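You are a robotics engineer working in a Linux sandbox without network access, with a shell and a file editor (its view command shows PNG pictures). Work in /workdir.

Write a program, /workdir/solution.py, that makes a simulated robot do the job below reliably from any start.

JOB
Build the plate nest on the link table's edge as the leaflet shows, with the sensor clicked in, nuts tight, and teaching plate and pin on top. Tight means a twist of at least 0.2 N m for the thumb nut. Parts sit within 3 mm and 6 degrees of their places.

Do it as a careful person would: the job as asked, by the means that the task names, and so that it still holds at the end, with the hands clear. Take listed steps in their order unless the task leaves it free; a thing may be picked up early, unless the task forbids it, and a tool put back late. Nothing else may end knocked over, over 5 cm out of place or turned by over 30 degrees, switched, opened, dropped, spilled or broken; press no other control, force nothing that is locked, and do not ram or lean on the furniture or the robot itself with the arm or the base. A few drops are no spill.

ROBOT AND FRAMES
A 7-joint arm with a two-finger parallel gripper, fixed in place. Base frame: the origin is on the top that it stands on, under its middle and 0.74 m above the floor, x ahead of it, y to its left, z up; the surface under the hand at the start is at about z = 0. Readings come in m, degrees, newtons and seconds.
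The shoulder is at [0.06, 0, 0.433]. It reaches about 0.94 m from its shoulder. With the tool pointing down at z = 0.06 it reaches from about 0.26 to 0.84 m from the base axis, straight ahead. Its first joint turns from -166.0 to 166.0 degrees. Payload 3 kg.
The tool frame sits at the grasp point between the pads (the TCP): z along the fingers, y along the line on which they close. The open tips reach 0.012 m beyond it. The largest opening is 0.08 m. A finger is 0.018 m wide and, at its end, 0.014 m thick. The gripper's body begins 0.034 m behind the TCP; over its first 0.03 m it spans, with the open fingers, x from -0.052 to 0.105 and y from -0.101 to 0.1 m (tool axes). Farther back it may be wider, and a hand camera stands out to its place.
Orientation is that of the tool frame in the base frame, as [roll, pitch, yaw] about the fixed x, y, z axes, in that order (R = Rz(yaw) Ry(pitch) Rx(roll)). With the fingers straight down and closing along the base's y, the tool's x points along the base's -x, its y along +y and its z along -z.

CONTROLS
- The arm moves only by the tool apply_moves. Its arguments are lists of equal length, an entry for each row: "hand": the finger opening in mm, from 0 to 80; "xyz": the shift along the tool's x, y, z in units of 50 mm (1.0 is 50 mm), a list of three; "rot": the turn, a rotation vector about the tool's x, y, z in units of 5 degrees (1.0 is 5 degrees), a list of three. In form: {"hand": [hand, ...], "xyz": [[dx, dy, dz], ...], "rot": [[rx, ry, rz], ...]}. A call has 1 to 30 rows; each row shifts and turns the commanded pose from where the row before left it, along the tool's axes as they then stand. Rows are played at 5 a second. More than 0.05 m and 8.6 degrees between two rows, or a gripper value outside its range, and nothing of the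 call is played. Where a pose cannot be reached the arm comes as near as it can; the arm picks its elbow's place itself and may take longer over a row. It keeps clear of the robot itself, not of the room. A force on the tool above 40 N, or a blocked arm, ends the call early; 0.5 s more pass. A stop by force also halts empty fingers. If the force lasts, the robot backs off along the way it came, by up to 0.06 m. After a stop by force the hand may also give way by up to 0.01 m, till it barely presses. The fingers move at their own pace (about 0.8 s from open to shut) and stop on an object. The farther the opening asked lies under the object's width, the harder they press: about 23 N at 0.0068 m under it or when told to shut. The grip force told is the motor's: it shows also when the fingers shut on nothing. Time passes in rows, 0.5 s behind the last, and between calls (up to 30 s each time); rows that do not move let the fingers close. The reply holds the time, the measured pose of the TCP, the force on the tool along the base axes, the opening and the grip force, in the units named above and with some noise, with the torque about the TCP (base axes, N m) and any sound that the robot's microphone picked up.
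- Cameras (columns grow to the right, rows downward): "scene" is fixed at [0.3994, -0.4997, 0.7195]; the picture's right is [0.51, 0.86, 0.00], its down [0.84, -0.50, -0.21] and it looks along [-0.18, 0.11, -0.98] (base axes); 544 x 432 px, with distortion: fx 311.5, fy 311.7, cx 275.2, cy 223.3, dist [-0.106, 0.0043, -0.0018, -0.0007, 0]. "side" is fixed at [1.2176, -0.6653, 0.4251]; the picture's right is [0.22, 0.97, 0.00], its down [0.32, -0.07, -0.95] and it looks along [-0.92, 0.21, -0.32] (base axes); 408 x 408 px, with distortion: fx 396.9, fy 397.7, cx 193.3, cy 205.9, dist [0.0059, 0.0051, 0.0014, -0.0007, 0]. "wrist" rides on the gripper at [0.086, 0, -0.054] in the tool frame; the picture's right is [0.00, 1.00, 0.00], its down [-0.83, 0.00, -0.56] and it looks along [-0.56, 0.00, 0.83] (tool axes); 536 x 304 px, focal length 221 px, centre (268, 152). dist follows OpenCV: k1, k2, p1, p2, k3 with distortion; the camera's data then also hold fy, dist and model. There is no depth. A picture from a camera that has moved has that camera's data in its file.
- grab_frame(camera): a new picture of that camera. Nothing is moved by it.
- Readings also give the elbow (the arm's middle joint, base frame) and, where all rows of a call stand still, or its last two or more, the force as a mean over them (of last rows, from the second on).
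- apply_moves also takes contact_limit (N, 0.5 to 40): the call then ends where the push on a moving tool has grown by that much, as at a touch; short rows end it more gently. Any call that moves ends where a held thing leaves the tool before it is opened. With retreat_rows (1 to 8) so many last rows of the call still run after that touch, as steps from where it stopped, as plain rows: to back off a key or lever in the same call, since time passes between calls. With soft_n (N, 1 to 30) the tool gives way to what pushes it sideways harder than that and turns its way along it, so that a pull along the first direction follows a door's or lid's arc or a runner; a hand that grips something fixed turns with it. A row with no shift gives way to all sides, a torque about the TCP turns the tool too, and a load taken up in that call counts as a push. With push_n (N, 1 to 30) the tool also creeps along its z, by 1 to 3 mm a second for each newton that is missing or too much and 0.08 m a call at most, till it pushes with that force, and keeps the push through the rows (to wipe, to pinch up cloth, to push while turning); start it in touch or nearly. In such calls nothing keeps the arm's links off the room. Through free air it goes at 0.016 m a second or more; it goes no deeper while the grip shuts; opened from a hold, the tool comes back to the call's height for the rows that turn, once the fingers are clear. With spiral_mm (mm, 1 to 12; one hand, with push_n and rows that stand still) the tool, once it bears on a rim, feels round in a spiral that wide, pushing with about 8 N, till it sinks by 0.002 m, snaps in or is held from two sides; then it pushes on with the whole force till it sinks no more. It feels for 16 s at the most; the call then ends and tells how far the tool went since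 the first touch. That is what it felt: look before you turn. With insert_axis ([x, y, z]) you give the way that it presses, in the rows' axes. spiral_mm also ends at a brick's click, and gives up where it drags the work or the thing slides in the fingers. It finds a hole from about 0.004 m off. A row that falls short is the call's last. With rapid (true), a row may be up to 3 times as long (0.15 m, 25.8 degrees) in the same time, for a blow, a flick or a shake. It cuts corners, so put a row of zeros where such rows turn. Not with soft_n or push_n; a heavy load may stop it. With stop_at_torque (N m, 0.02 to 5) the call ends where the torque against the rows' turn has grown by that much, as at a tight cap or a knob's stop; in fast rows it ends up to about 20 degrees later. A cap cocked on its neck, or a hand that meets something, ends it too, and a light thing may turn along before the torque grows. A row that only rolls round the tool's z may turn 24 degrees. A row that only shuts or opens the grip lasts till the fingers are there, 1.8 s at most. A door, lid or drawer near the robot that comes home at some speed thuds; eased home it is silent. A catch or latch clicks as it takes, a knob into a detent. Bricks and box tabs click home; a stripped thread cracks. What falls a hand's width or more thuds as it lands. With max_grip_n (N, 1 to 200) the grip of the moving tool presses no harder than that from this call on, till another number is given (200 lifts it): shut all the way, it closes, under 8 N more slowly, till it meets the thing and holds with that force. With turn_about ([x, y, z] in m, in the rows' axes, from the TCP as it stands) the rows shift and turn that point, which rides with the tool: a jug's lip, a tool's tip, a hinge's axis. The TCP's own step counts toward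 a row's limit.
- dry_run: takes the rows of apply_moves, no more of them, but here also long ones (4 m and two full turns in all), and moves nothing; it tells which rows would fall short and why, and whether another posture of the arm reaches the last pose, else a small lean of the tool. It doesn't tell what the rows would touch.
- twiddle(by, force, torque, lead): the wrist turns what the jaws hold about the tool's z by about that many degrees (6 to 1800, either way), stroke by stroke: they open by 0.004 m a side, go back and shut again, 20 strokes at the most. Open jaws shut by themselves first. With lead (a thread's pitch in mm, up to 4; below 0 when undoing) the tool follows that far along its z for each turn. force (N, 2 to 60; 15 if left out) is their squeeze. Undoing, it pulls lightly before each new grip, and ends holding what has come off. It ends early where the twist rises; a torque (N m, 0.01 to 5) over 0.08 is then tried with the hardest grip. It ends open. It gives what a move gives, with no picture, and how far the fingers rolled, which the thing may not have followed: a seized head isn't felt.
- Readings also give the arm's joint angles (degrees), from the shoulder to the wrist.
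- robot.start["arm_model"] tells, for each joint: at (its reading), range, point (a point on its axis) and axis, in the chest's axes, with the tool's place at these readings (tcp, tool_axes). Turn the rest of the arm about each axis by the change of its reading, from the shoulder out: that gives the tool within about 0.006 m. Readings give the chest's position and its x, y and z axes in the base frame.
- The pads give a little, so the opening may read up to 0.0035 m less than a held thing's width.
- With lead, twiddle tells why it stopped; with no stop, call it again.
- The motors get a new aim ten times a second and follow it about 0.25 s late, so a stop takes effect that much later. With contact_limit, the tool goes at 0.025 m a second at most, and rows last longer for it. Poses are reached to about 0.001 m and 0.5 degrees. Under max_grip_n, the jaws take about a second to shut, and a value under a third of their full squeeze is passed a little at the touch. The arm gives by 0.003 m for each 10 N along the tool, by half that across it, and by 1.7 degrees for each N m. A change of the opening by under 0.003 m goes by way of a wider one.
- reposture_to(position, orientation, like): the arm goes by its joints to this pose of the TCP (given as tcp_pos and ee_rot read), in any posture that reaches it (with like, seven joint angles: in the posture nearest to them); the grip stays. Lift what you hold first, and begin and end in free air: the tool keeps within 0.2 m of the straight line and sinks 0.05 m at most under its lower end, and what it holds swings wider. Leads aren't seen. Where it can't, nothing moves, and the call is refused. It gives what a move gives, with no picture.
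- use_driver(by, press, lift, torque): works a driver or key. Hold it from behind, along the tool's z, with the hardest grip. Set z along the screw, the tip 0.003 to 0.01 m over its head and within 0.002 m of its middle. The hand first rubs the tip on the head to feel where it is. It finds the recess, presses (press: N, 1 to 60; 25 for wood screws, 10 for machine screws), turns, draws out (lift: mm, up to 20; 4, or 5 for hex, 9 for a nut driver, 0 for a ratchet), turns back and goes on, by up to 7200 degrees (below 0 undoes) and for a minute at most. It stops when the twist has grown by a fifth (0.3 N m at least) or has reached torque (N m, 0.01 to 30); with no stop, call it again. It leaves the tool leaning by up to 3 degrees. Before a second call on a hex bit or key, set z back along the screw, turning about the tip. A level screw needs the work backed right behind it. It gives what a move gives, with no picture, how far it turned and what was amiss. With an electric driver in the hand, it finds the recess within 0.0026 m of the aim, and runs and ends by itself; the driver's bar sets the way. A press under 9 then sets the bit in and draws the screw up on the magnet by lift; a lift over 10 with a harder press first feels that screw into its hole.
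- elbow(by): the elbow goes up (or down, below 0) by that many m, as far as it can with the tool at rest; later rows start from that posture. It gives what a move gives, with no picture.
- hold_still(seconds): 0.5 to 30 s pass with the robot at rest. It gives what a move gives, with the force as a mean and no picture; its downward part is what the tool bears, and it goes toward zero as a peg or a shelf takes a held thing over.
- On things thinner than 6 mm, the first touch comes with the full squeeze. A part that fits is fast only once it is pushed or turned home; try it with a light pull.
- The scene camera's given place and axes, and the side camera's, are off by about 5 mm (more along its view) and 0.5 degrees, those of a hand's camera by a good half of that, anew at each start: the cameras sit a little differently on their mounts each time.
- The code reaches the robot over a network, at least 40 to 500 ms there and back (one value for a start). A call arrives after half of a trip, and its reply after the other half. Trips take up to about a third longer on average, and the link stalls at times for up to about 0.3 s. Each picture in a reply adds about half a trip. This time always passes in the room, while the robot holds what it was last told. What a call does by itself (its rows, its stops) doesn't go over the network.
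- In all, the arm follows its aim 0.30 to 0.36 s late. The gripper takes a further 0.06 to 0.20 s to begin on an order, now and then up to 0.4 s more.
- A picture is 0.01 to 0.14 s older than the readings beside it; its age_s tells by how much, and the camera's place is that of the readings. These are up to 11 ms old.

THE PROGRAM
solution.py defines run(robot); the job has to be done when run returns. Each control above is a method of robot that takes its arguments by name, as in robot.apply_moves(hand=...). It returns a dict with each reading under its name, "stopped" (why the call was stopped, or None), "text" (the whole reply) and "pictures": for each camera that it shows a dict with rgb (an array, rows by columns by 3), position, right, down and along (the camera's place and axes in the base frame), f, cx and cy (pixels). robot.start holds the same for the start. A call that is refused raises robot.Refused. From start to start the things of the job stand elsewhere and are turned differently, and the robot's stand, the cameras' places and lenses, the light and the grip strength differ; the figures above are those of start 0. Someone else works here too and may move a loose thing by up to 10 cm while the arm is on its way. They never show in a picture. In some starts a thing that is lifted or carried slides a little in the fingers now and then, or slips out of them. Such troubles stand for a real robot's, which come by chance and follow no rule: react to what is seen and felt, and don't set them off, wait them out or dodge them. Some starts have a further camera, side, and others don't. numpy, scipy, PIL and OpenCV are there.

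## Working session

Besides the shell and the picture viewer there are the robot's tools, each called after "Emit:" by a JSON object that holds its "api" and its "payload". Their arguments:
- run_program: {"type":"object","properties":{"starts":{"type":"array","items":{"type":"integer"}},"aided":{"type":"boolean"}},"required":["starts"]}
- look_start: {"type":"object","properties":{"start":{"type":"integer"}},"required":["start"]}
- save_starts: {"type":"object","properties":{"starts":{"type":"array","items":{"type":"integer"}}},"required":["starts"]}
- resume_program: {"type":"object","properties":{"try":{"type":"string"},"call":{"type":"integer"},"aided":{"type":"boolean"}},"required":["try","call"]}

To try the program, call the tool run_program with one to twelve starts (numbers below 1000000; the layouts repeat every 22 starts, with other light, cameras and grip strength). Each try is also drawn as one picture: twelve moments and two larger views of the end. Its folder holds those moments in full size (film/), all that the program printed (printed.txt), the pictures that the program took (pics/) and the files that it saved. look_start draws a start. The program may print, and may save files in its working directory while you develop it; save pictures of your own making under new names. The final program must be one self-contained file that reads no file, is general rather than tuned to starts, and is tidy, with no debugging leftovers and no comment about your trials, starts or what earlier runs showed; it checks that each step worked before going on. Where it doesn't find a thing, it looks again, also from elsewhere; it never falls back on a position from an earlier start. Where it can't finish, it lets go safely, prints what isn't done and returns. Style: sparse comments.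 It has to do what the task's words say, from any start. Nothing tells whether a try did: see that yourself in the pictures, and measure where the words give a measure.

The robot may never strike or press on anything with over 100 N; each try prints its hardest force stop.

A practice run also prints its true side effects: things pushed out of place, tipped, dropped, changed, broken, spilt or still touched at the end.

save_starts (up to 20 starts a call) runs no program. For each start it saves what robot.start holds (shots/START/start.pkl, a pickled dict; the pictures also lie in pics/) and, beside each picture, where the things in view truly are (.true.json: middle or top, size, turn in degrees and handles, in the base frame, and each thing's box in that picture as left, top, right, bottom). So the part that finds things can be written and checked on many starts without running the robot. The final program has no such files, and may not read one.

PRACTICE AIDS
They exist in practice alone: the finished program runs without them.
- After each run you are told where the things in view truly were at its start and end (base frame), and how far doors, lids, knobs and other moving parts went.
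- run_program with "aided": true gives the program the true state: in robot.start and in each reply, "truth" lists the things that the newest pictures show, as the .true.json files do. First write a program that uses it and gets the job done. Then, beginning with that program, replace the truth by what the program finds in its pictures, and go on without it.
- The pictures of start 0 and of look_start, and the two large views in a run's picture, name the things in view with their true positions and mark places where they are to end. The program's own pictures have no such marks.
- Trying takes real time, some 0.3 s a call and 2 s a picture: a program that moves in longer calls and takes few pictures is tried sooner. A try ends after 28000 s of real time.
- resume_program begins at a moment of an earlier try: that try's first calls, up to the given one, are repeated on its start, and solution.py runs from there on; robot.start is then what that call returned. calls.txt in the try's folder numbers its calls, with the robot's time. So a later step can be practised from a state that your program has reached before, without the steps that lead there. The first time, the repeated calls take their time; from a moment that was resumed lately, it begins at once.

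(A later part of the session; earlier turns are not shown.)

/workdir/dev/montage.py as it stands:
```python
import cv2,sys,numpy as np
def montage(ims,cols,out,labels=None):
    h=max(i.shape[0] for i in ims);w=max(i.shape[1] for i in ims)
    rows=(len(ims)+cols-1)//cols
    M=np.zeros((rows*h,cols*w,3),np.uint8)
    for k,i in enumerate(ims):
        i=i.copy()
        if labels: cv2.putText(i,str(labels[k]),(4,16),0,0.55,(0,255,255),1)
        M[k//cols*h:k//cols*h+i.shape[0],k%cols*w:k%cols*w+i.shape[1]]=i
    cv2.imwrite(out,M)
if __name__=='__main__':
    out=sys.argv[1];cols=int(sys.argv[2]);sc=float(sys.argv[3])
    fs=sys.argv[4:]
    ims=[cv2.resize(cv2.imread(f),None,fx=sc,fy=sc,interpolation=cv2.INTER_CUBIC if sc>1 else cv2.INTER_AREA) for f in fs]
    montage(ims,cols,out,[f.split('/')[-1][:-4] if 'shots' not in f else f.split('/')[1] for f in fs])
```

```bash
cd /workdir; grep unreach runs/006_start0/printed.txt; python3 - <<'E'
import cv2,sys,pickle
sys.path.insert(0,'dev')
from montage import montage
L=pickle.load(open('runs/006_start0/log.pkl','rb'))
print([(i,l['tag']) for i,l in enumerate(L)])
def crop(l,w,h,s):
    im=l['pic']['rgb'][:,:,::-1][152-h:152+h,268-w:268+w][::-1,::-1]
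    return cv2.resize(im,None,fx=s,fy=s,interpolation=cv2.INTER_CUBIC)
big=[i for i,l in enumerate(L) if l['tag'] in('link','deck','plate','holder','spacer')]
sm=[i for i in range(len(L)) if i not in big]
montage([crop(L[i],160,120,1.6) for i in big],3,'view/a.png',big)
montage([crop(L[i],45,45,4) for i in sm],4,'view/b.png',sm)
E
```

```text
unreach [ 0.622 -0.535  0.022] -0.6981317007977318 15
unreach [ 0.727 -0.307  0.018] -0.4363323129985824 10
unreach [0.6, -0.42, 0.02] 0.0 0
[(0, 'link'), (1, 'link'), (2, 'link'), (3, 'link'), (4, 'link'), (5, 'link'), (6, 'link'), (7, 'spacer'), (8, 'spacer'), (9, 'deck'), (10, 'deck'), (11, 'nut'), (12, 'nut'), (13, 'nut'), (14, 'pin'), (15, 'pin'), (16, 'pin'), (17, 'guide'), (18, 'guide'), (19, 'guide'), (20, 'red'), (21, 'red'), (22, 'red'), (23, 'red'), (24, 'sensor'), (25, 'sensor'), (26, 'plate'), (27, 'plate'), (28, 'plate'), (29, 'holder')]
```

View /workdir/view/a.png

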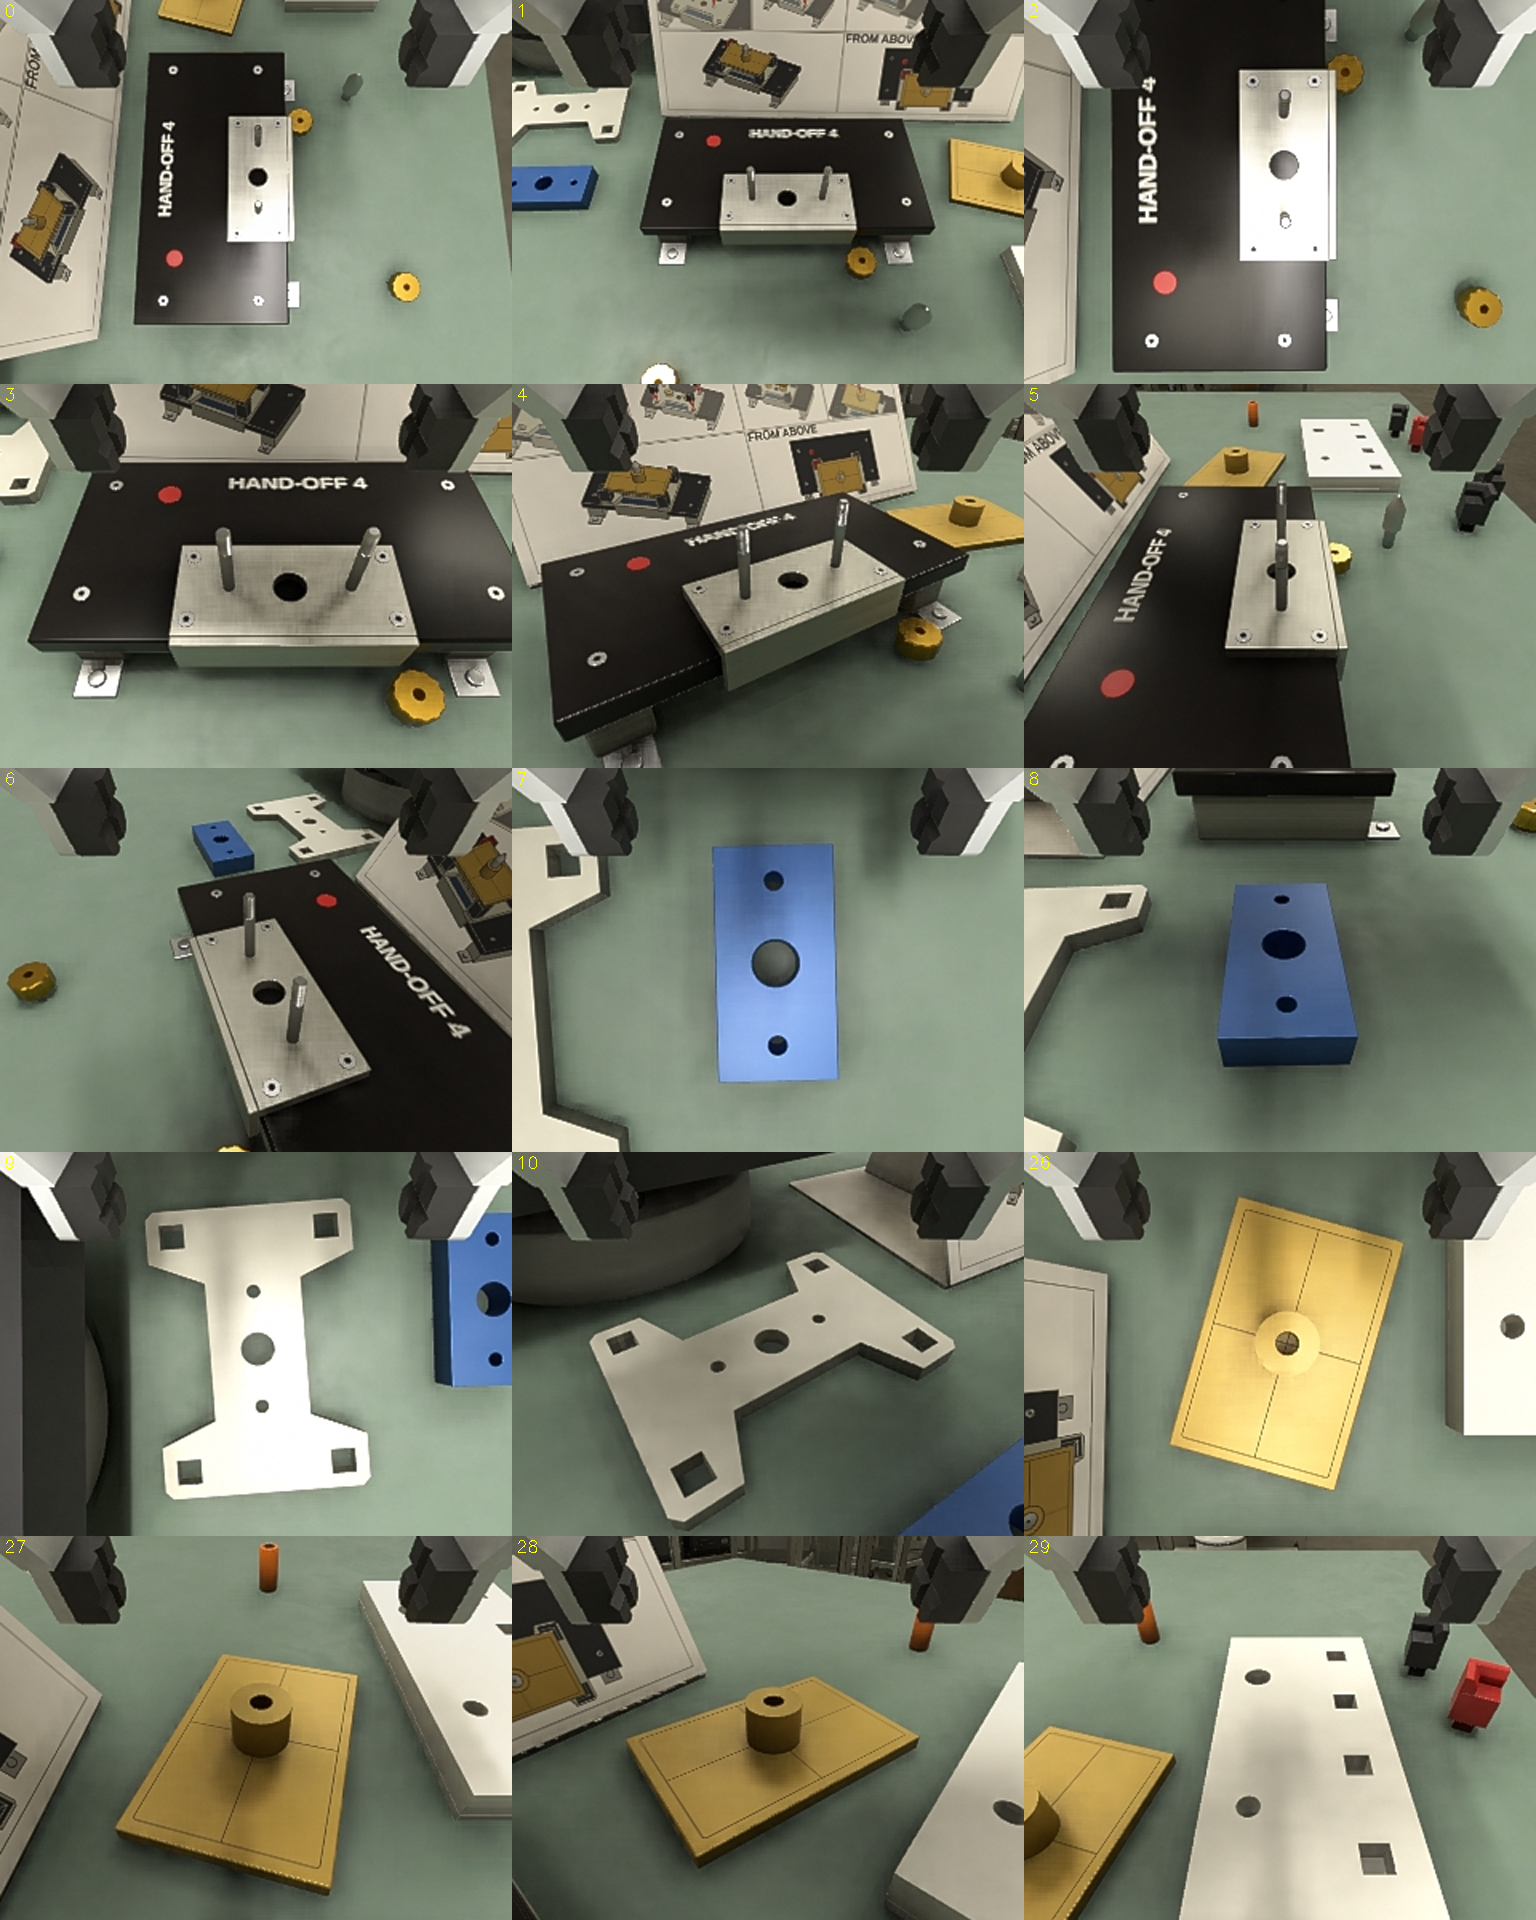

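View /workdir/view/b.png

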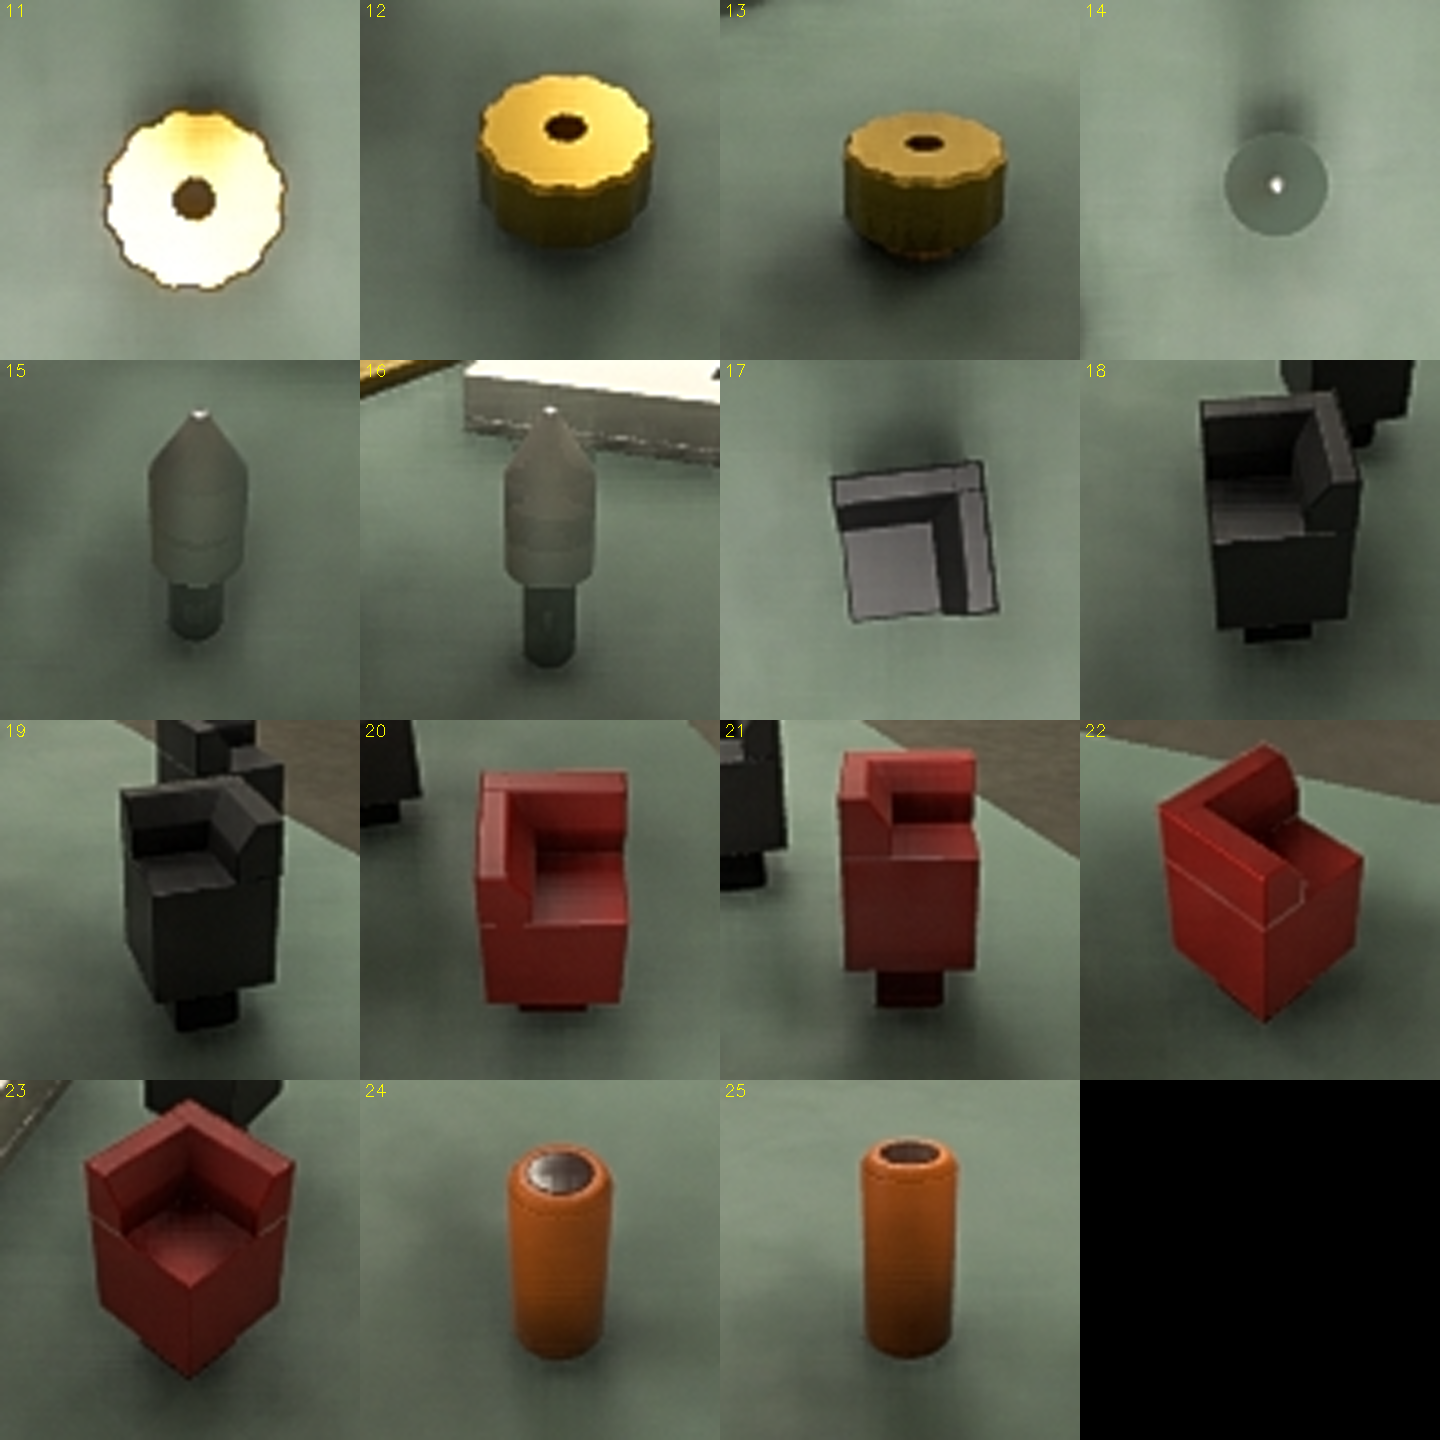

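```bash
cd /workdir; cat > dev/truth.py <<'E'
import json,glob,numpy as np
def layout(s):
    T={}
    for k in range(s%22,200,22):
        for f in glob.glob(f'/workdir/shots/{k}/pics/*.true.json'):
            for t in json.load(open(f))['things']: T[(t['name'],tuple(t['centre']))]=t
    return [T[k] for k in sorted(T)]
E
python3 - <<'E'
import sys,numpy as np
sys.path.insert(0,'dev')
from truth import layout
for s in range(22):
    T=layout(s);o=[]
    for t in T:
        c=t['centre'];r=np.hypot(c[0]-.06,c[1]);az=np.degrees(np.arctan2(c[1],c[0]-.06))
        if t['name'] in('leaflet','parts holder'):continue
        if r>.74 or r<.26 or t['tilt']:o.append('%s r%.3f dyaw%d%s'%(t['name'].split()[-1],r,(t['yaw']-az+90)%180-90,' LYING' if t['tilt'] else ''))
    P=[t for t in T if t['name'] not in('leaflet','parts holder')]
    dm=min(np.hypot(*(np.array(a['centre'])-b['centre'])[:2]) for i,a in enumerate(P) for b in P[:i])
    print(s,len(P),'dmin %.3f'%dm,'; '.join(o))
E
python3 dev/montage.py view/b.png 3 1 shots/{9,10,11,12,13,14,15,16,17,18,19,20,21}/pics/000_scene.png; cat runs/006_start0/pics/*wrist.json | head -c 600; ls shots/*/pics/000_side.png | wc -l
```

```text
0 11 dmin 0.055 guide r0.776 dyaw17; guide r0.809 dyaw-65; deck r0.194 dyaw-78
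1 11 dmin 0.046 sensor r0.847 dyaw12; nut r0.796 dyaw-45
2 11 dmin 0.056 spacer r0.790 dyaw47; deck r0.781 dyaw1
3 11 dmin 0.073 guide r0.785 dyaw11; guide r0.847 dyaw-71; deck r0.246 dyaw1; pin r0.776 dyaw16
4 14 dmin 0.001 guide r0.213 dyaw-42; deck r0.774 dyaw-72
5 11 dmin 0.051 deck r0.794 dyaw-44; plate r0.236 dyaw-46
6 11 dmin 0.044 spacer r0.829 dyaw42; deck r0.778 dyaw-18; nut r0.747 dyaw32
7 11 dmin 0.071 guide r0.217 dyaw-22; plate r0.244 dyaw-30
8 11 dmin 0.066 deck r0.772 dyaw-70
9 11 dmin 0.056 spacer r0.829 dyaw-84; sensor r0.257 dyaw65
10 12 dmin 0.001 deck r0.209 dyaw31; sensor r0.768 dyaw-13; nut r0.821 dyaw0; nut r0.822 dyaw0
11 11 dmin 0.052 spacer r0.818 dyaw-35; sensor r0.210 dyaw11; pin r0.168 dyaw0; nut r0.227 dyaw-37
12 11 dmin 0.041 guide r0.213 dyaw56
13 11 dmin 0.050 plate r0.190 dyaw-4
14 11 dmin 0.060 guide r0.427 dyaw76 LYING; spacer r0.763 dyaw-31; deck r0.811 dyaw81
15 11 dmin 0.097 guide r0.251 dyaw48
16 17 dmin 0.001 deck r0.750 dyaw71; plate r0.236 dyaw-52
17 11 dmin 0.051 plate r0.152 dyaw48
18 11 dmin 0.088 deck r0.822 dyaw-64; plate r0.238 dyaw85
19 11 dmin 0.052 spacer r0.750 dyaw-71; plate r0.231 dyaw-64
20 11 dmin 0.059 guide r0.808 dyaw69; spacer r0.259 dyaw47
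21 11 dmin 0.061 spacer r0.744 dyaw76; deck r0.788 dyaw0
{"position": [0.0833, -0.4836, 0.4376], "right": [-0.0012, 1.0, -0.0016], "down": [0.8273, 0.0019, 0.5617], "along": [0.5617, -0.0008, -0.8273], "f": 220.6, "cx": 268.0, "cy": 152.0, "age_s": 0.033}{"position": [0.2321, -0.3494, 0.3557], "right": [0.0004, 1.0, -0.0005], "down": [0.9844, -0.0002, 0.176], "along": [0.176, -0.0006, -0.9844], "f": 220.6, "cx": 268.0, "cy": 152.0, "age_s": 0.041}{"position": [0.2851, -0.5166, 0.3082], "right": [-1.0, 0.0016, -0.0012], "down": [0.0007, 0.8292, 0.559], "along": [0.0019, 0.559, -0.8292], "f": 220.6, "cx": 268.0, "cy": 152.0, "age_s": 0.047}{"position"40
```

View /workdir/view/b.png

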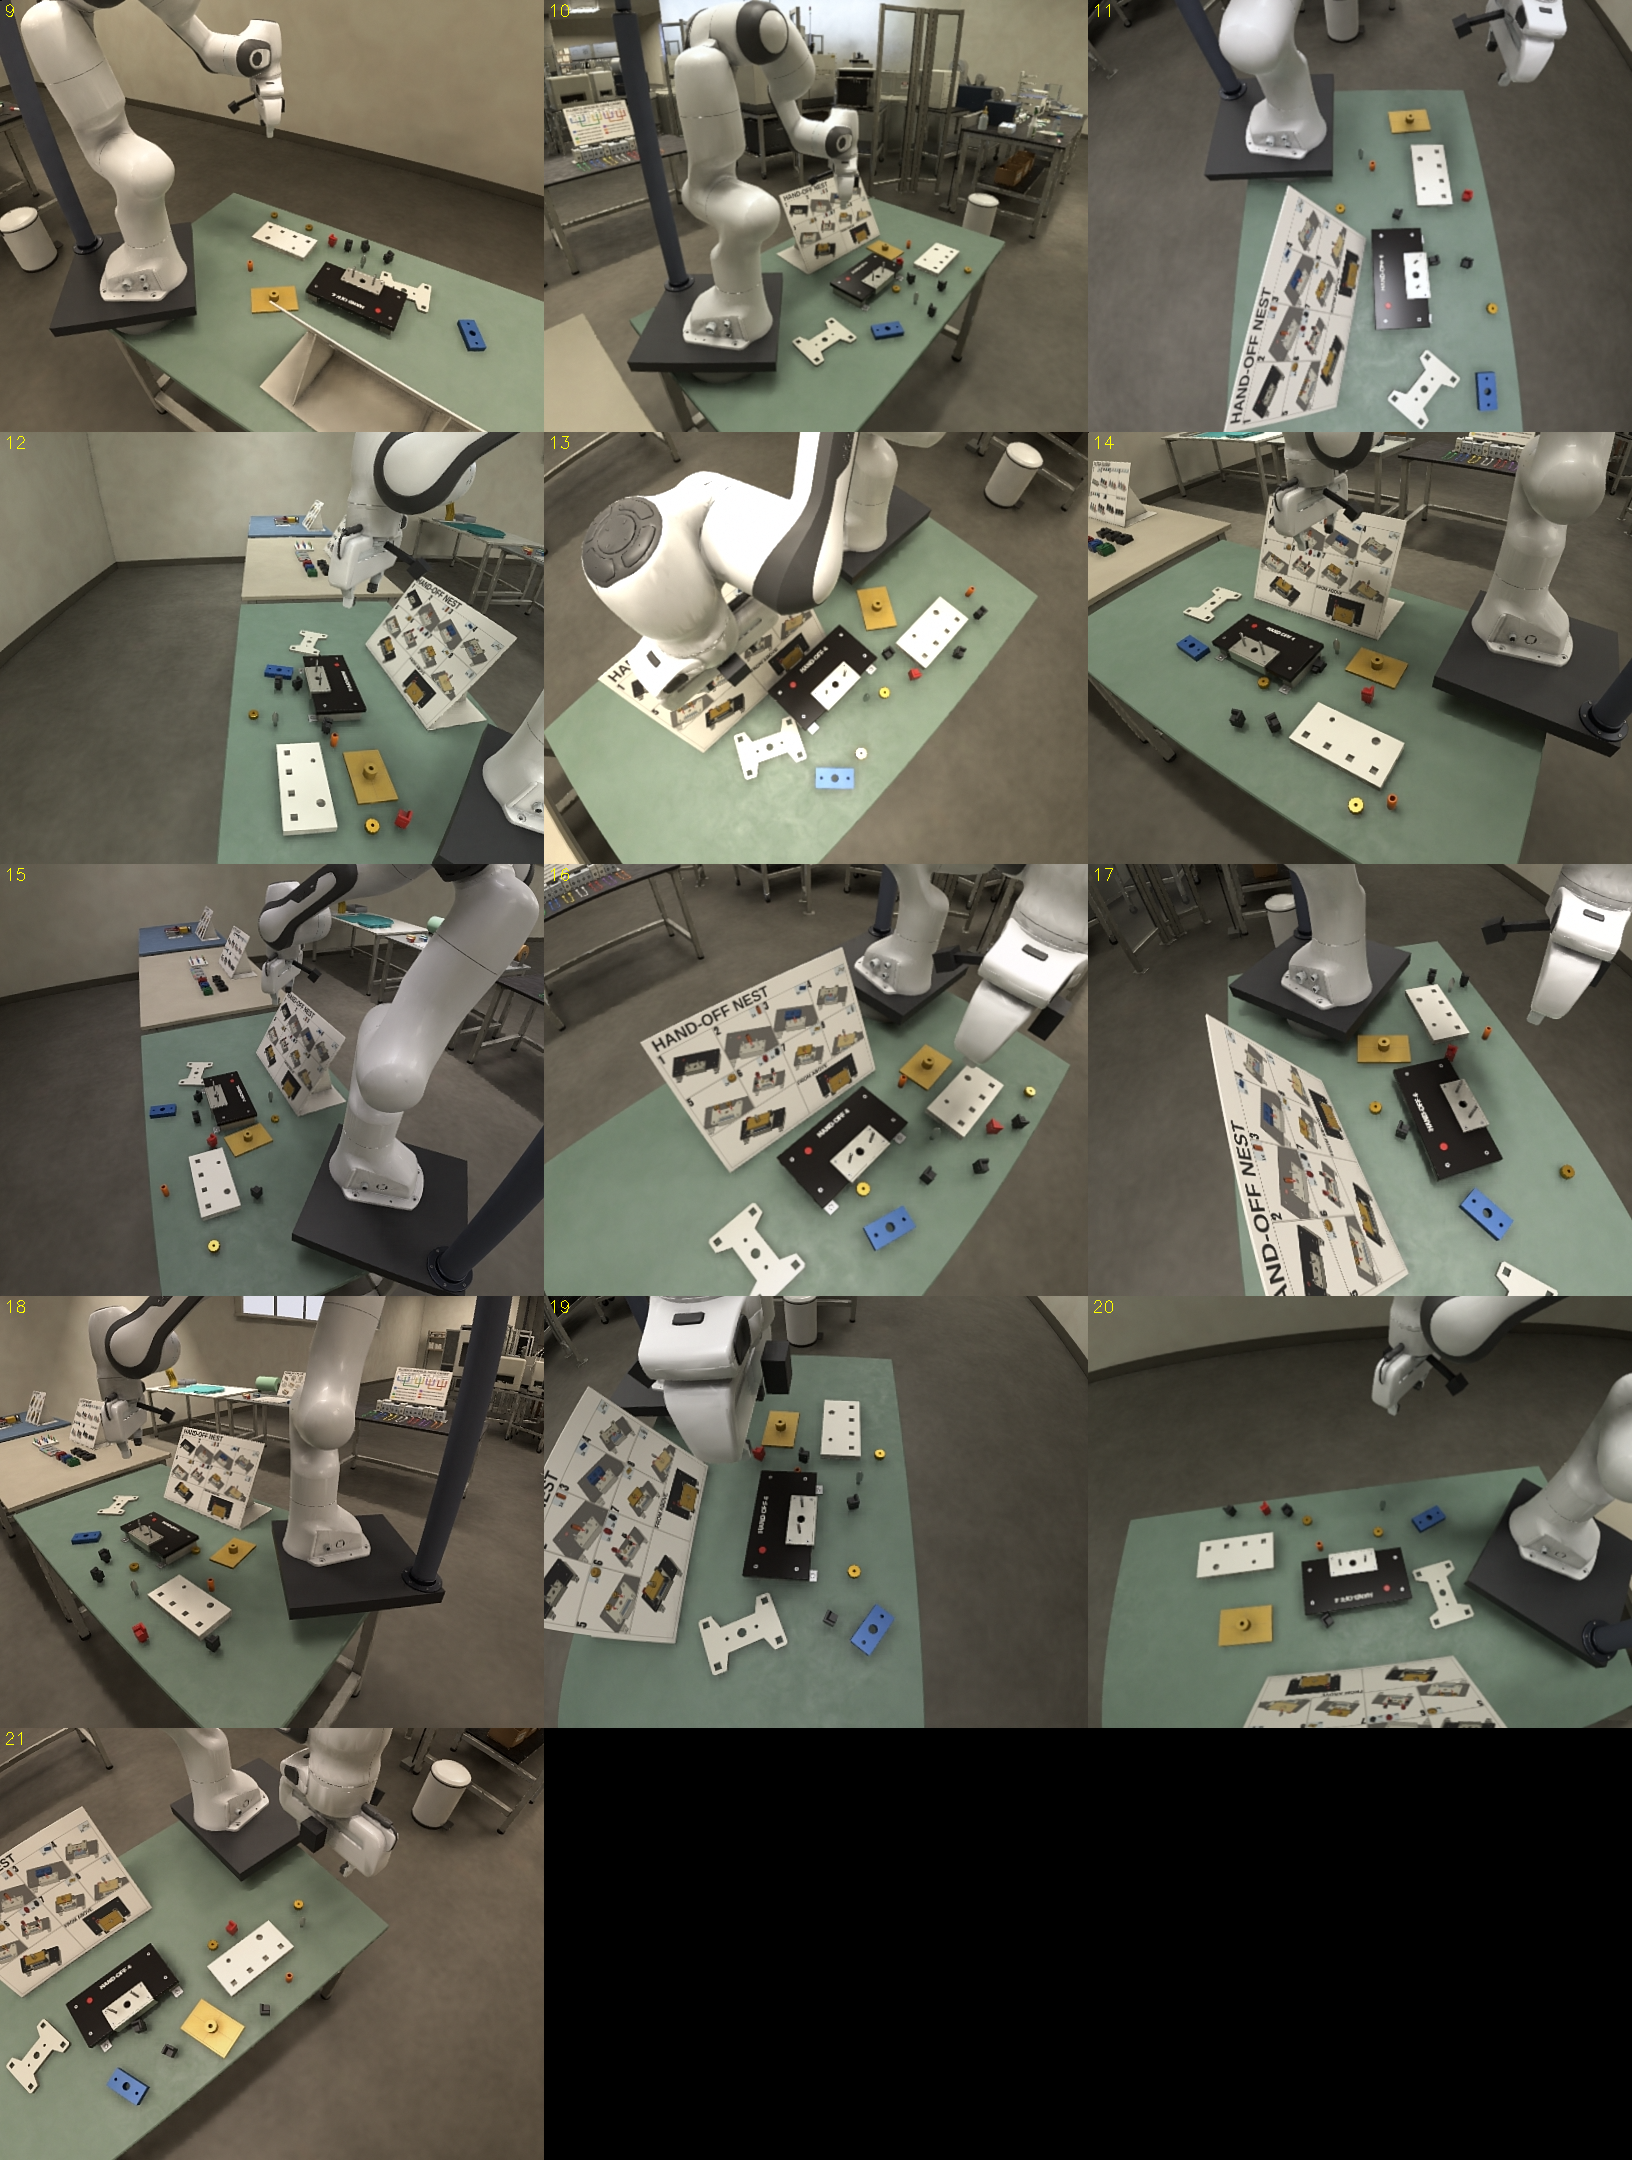

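```bash
cd /workdir; mkdir -p src; cat > src/a_geom.py <<'E'
"""Builds the hand-off plate nest: finds the parts by fitting their shapes to pictures, then fits them in order."""
import itertools

import cv2
import numpy as np
from scipy.spatial.transform import Rotation

MM = 0.001
DEG = np.pi / 180
UP = np.array([0.0, 0.0, 1.0])


# ---------------------------------------------------------------- frames

def unit(v):
    v = np.asarray(v, float)
    return v / np.maximum(np.linalg.norm(v, axis=-1, keepdims=True), 1e-12)


def frame(position=(0, 0, 0), rotation=None):
    T = np.eye(4)
    T[:3, 3] = position
    if rotation is not None:
        T[:3, :3] = rotation
    return T


def shift(x=0.0, y=0.0, z=0.0):
    return frame((x, y, z))


def turn(x=0.0, y=0.0, z=0.0):
    return frame(rotation=cv2.Rodrigues(np.array([x, y, z], float))[0])


def twist(v):
    return shift(*v[:3]) @ turn(*v[3:])


def inverse(T):
    return frame(-T[:3, :3].T @ T[:3, 3], T[:3, :3].T)


def apply(T, points):
    return np.asarray(points, float) @ T[:3, :3].T + T[:3, 3]


def rotvec(R):
    return Rotation.from_matrix(R[:3, :3]).as_rotvec()


def angle_between(A, B):
    return float(np.arccos(np.clip((np.sum(A[:3, :3] * B[:3, :3]) - 1) / 2, -1, 1)))


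def distance(A, B):
    return float(np.linalg.norm(A[:3, 3] - B[:3, 3]))


def blend(A, B, t):
    step = turn(*(t * rotvec(A[:3, :3].T @ B[:3, :3])))
    return frame((1 - t) * A[:3, 3] + t * B[:3, 3], (A @ step)[:3, :3])


def grid(*axes):
    return np.stack(np.meshgrid(*axes, indexing='ij'), -1).reshape(-1, len(axes))


# ---------------------------------------------------------------- shapes (sizes in mm)

def loft(lower, upper):
    return np.array([lower, upper], float) * MM


def prism(outline, z0, z1):
    return loft([(x, y, z0) for x, y in outline], [(x, y, z1) for x, y in outline])


def box(x0, x1, y0, y1, z0, z1):
    return prism([(x0, y0), (x1, y0), (x1, y1), (x0, y1)], z0, z1)


def ring(radius, z, x=0.0, y=0.0, sides=24):
    a = np.arange(sides) * 2 * np.pi / sides
    return [(x + radius * np.cos(t), y + radius * np.sin(t), z) for t in a]


def square(half, z, x=0.0, y=0.0):
    return [(x + i * half, y + j * half, z) for i, j in ((-1, -1), (1, -1), (1, 1), (-1, 1))]


def cone(r0, z0, r1, z1, x=0.0, y=0.0, sides=24):
    return loft(ring(r0, z0, x, y, sides), ring(r1, z1, x, y, sides))


def rod(radius, z0, z1, x=0.0, y=0.0, sides=24):
    return cone(radius, z0, radius, z1, x, y, sides)


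def along(a, b, spacing):
    count = max(1, int(np.linalg.norm(b - a) / spacing + 0.37))
    return a + (b - a) * ((np.arange(count) + 0.5) / count)[:, None]


def face_planes(solid):
    """Outward planes of a loft: its sides, then its two ends."""
    lower, upper = solid
    normals = np.cross(np.roll(upper, -1, 0) - lower, upper - np.roll(lower, -1, 0))
    ends = [np.cross(r - r[0], np.roll(r, -1, 0) - r[0]).sum(0) for r in solid]
    normals = unit(np.vstack([normals, ends]) * 1e6)
    anchors = np.vstack([lower, lower[0], upper[0]])
    normals *= np.sign(np.sum(normals * (anchors - solid.mean((0, 1))), 1))[:, None]
    return np.c_[normals, -np.sum(normals * anchors, 1)]


class Shape:
    """A union of convex lofts, with marks (rims of holes, prints) on faces that look up."""

    def __init__(self, solids, marks=(), spacing=2.0):
        self.solids = solids
        self.planes = [face_planes(s) for s in solids]
        self.corners = np.vstack([s.reshape(-1, 3) for s in solids])
        self.low, self.high = self.corners.min(0), self.corners.max(0)
        self.centre = (self.low + self.high) / 2
        self.radius = np.linalg.norm(self.corners - self.centre, axis=1).max()
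        self._sample_edges(marks, spacing * MM)

    def _sample_edges(self, marks, spacing):
        edges = []
        for solid, planes in zip(self.solids, self.planes):
            n, normal = len(solid[0]), planes[:, :3]
            for i in range(n):
                edges.append((solid[0, i], solid[1, i], normal[i], normal[i - 1], False))
                edges += [(solid[k, i], solid[k, (i + 1) % n], normal[i], normal[n + k], False) for k in (0, 1)]
        for mark in marks:
            mark = np.array(mark) * MM
            edges += [(a, b, UP, UP, True) for a, b in zip(mark, np.roll(mark, -1, 0))]
        rows = []
        for a, b, n1, n2, mark in edges:
            points = along(a, b, spacing)
            tail = np.r_[unit(b - a), n1, n2, np.linalg.norm(b - a) / len(points), mark]
            rows.append(np.c_[points, np.tile(tail, (len(points), 1))])
        rows = np.vstack(rows)
        point, tangent, n1, n2, mark = rows[:, :3], rows[:, 3:6], rows[:, 6:9], rows[:, 9:12], rows[:, 13] > 0
        # How much of a small circle round an edge is solid tells a true edge from a seam between lofts.
        a = (np.arange(36) + 0.5) * 10 * DEG
        circle = np.cos(a)[:, None, None] * n1 + np.sin(a)[:, None, None] * np.cross(tangent, n1)
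        filled = (self.depth((point + 0.2 * MM * circle).reshape(-1, 3)) < 0).reshape(36, -1).mean(0)
        smooth = (np.sum(n1 * n2, 1) > 0.84) & ~mark
        keep = mark | (smooth & (filled < 0.51)) | (filled < 0.43) | ((filled > 0.6) & (filled < 0.9))
        self.point, self.tangent, self.n1, self.n2 = point[keep], tangent[keep], n1[keep], n2[keep]
        self.length, self.smooth = rows[keep, 12], smooth[keep]
        self.clear = unit(np.where((filled > 0.6)[:, None], 0 * n1 + 1e-3 * UP, n1 + n2))[keep]
        self.hollow = (filled > 0.6)[keep]

    def depth(self, points):
        """Signed distance from the surface; outside it never reads too large."""
        return np.min([(points @ p[:, :3].T + p[:, 3]).max(1) for p in self.planes], 0)

    def hides(self, eye, points, slack=0.1 * MM):
        """Which points the shape hides from the eye."""
        rays = points - eye
        t = np.clip(rays @ (self.centre - eye) / np.maximum(np.sum(rays * rays, 1), 1e-12), 0, 1)
        near = np.flatnonzero(np.linalg.norm(eye + t[:, None] * rays - self.centre, axis=1) < self.radius - min(slack, 0))
        hidden = np.zeros(len(points), bool)
        for p in self.planes if len(near) else ():
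            rate = rays[near] @ p[:, :3].T
            rate[np.abs(rate) < 1e-12] = 1e-12
            t = -(p[:, :3] @ eye + p[:, 3] + slack) / rate
            hidden[near] |= np.where(rate < 0, t, 0).max(1) < np.where(rate > 0, t, 1).min(1)
        return hidden

    def seen_edges(self, eye):
        """Indices of the edge samples that show from the eye."""
        ray = eye - self.point
        f1, f2 = np.sum(ray * self.n1, 1), np.sum(ray * self.n2, 1)
        index = np.flatnonzero(np.where(self.smooth, f1 * f2 < 0, (f1 > 0) | (f2 > 0)))
        return index[~self.hides(eye, self.point[index])]

    def skin(self, spacing):
        """Points all over the surface."""
        points = [self.corners]
        for lower, upper in self.solids:
            for a, b, c, d in zip(lower, np.roll(lower, -1, 0), upper, np.roll(upper, -1, 0)):
                points += [along(a, b, spacing), along(c, d, spacing), along(a, c, spacing)]
                points += [along(a + t * (c - a), b + t * (d - b), spacing)
                           for t in np.linspace(0, 1, int(np.linalg.norm(c - a) / spacing) + 2)[1:-1]]
            for end in (lower, upper):
                rim = np.vstack([along(a, b, spacing) for a, b in zip(end, np.roll(end, -1, 0))])
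                points += [along(end.mean(0), p, spacing) for p in rim]
        points = np.vstack(points)
        points = points[self.depth(points) > -0.1 * MM]
        count = len(self.corners)
        first = np.unique(np.round(points[count:] / (0.7 * spacing)), axis=0, return_index=True)[1]
        return np.vstack([points[:count], points[count:][first]])
E
cat > dev/ortho.py <<'E'
import numpy as np,cv2
def proj(p,P):
    d=P-np.array(p['position']);z=d@p['along']
    return np.stack([p['cx']+p['f']*(d@p['right'])/z,p['cy']+p['f']*(d@p['down'])/z],-1)
def ortho(p,c,yaw,z,w,h,s=5):
    u,v=np.meshgrid((np.arange(w*s)/s-w/2)/1000,(h/2-np.arange(h*s)/s)/1000)
    P=np.stack([c[0]+u*np.cos(yaw)-v*np.sin(yaw),c[1]+u*np.sin(yaw)+v*np.cos(yaw),u*0+z],-1)
    q=proj(p,P).astype('f4')
    im=cv2.remap(p['rgb'][:,:,::-1],q[...,0],q[...,1],cv2.INTER_CUBIC)
    for x in range(-(w//20)*10,w//2+1,10):
        X=int((x+w/2)*s);cv2.line(im,(X,0),(X,8),(0,255,255));cv2.putText(im,str(x),(X-10,22),0,.35,(0,255,255))
    for y in range(-(h//20)*10,h//2+1,10):
        Y=int((h/2-y)*s);cv2.line(im,(0,Y),(8,Y),(0,255,255));cv2.putText(im,str(y),(10,Y+4),0,.35,(0,255,255))
    return im
def tri(obs):
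    A=np.zeros((3,3));b=np.zeros(3)
    for p,u,v in obs:
        d=p['along']+p['right']*(u-p['cx'])/p['f']+p['down']*(v-p['cy'])/p['f'];d/=np.linalg.norm(d)
        M=np.eye(3)-np.outer(d,d);A+=M;b+=M@p['position']
    return np.linalg.solve(A,b)
E
python3 - <<'E'
import sys,pickle,numpy as np,cv2
sys.path.insert(0,'dev')
from ortho import *
from montage import montage
L=pickle.load(open('runs/006_start0/log.pkl','rb'))
def o(i,X,Y):
    x=(X-512*(i%3))/1.6;y=(Y-384*(i//3))/1.6
    return L[i]['pic'],268+160-1-x+.2,152+120-1-y+.2
for n,ob in dict(hole=[(0,258,176),(1,787,198),(2,1284,165),(3,290,587),(4,793,580),(6,269,992)],dot=[(0,174,258),(1,713,141),(2,1165,283),(3,169,494),(4,638,563),(5,1117,683),(6,326,900)],
  tipL=[(1,750,169),(2,1286,222),(3,223,533),(4,744,532),(6,249,895)],tipR=[(1,829,169),(2,1285,95),(3,374,532),(4,843,502),(6,300,981)]).items():
    print(n,tri([o(*k) for k in ob]).round(4))
E
```

```text
hole [ 0.3018 -0.3507  0.0507]
dot [ 0.2304 -0.2776  0.0434]
tipL [ 0.2718 -0.3501  0.0908]
tipR [ 0.3326 -0.35    0.0915]
```

```bash
cd /workdir; python3 - <<'E'
import sys,pickle,numpy as np,cv2
sys.path.insert(0,'dev')
from ortho import *
from montage import montage
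L=pickle.load(open('runs/006_start0/log.pkl','rb'))
d=np.radians
ims=[ortho(L[0]['pic'],[.3018,-.3507+.03],0,.045,280,170,3),ortho(L[2]['pic'],[.3018,-.3507],0,.051,140,85,6),
ortho(L[9]['pic'],[.035,-.192],d(-176),.01,168,114,5),ortho(L[26]['pic'],[.542,-.298],d(-16),.008,168,114,5)]
montage(ims,2,'view/a.png')
E
```

```text
(no output)
```

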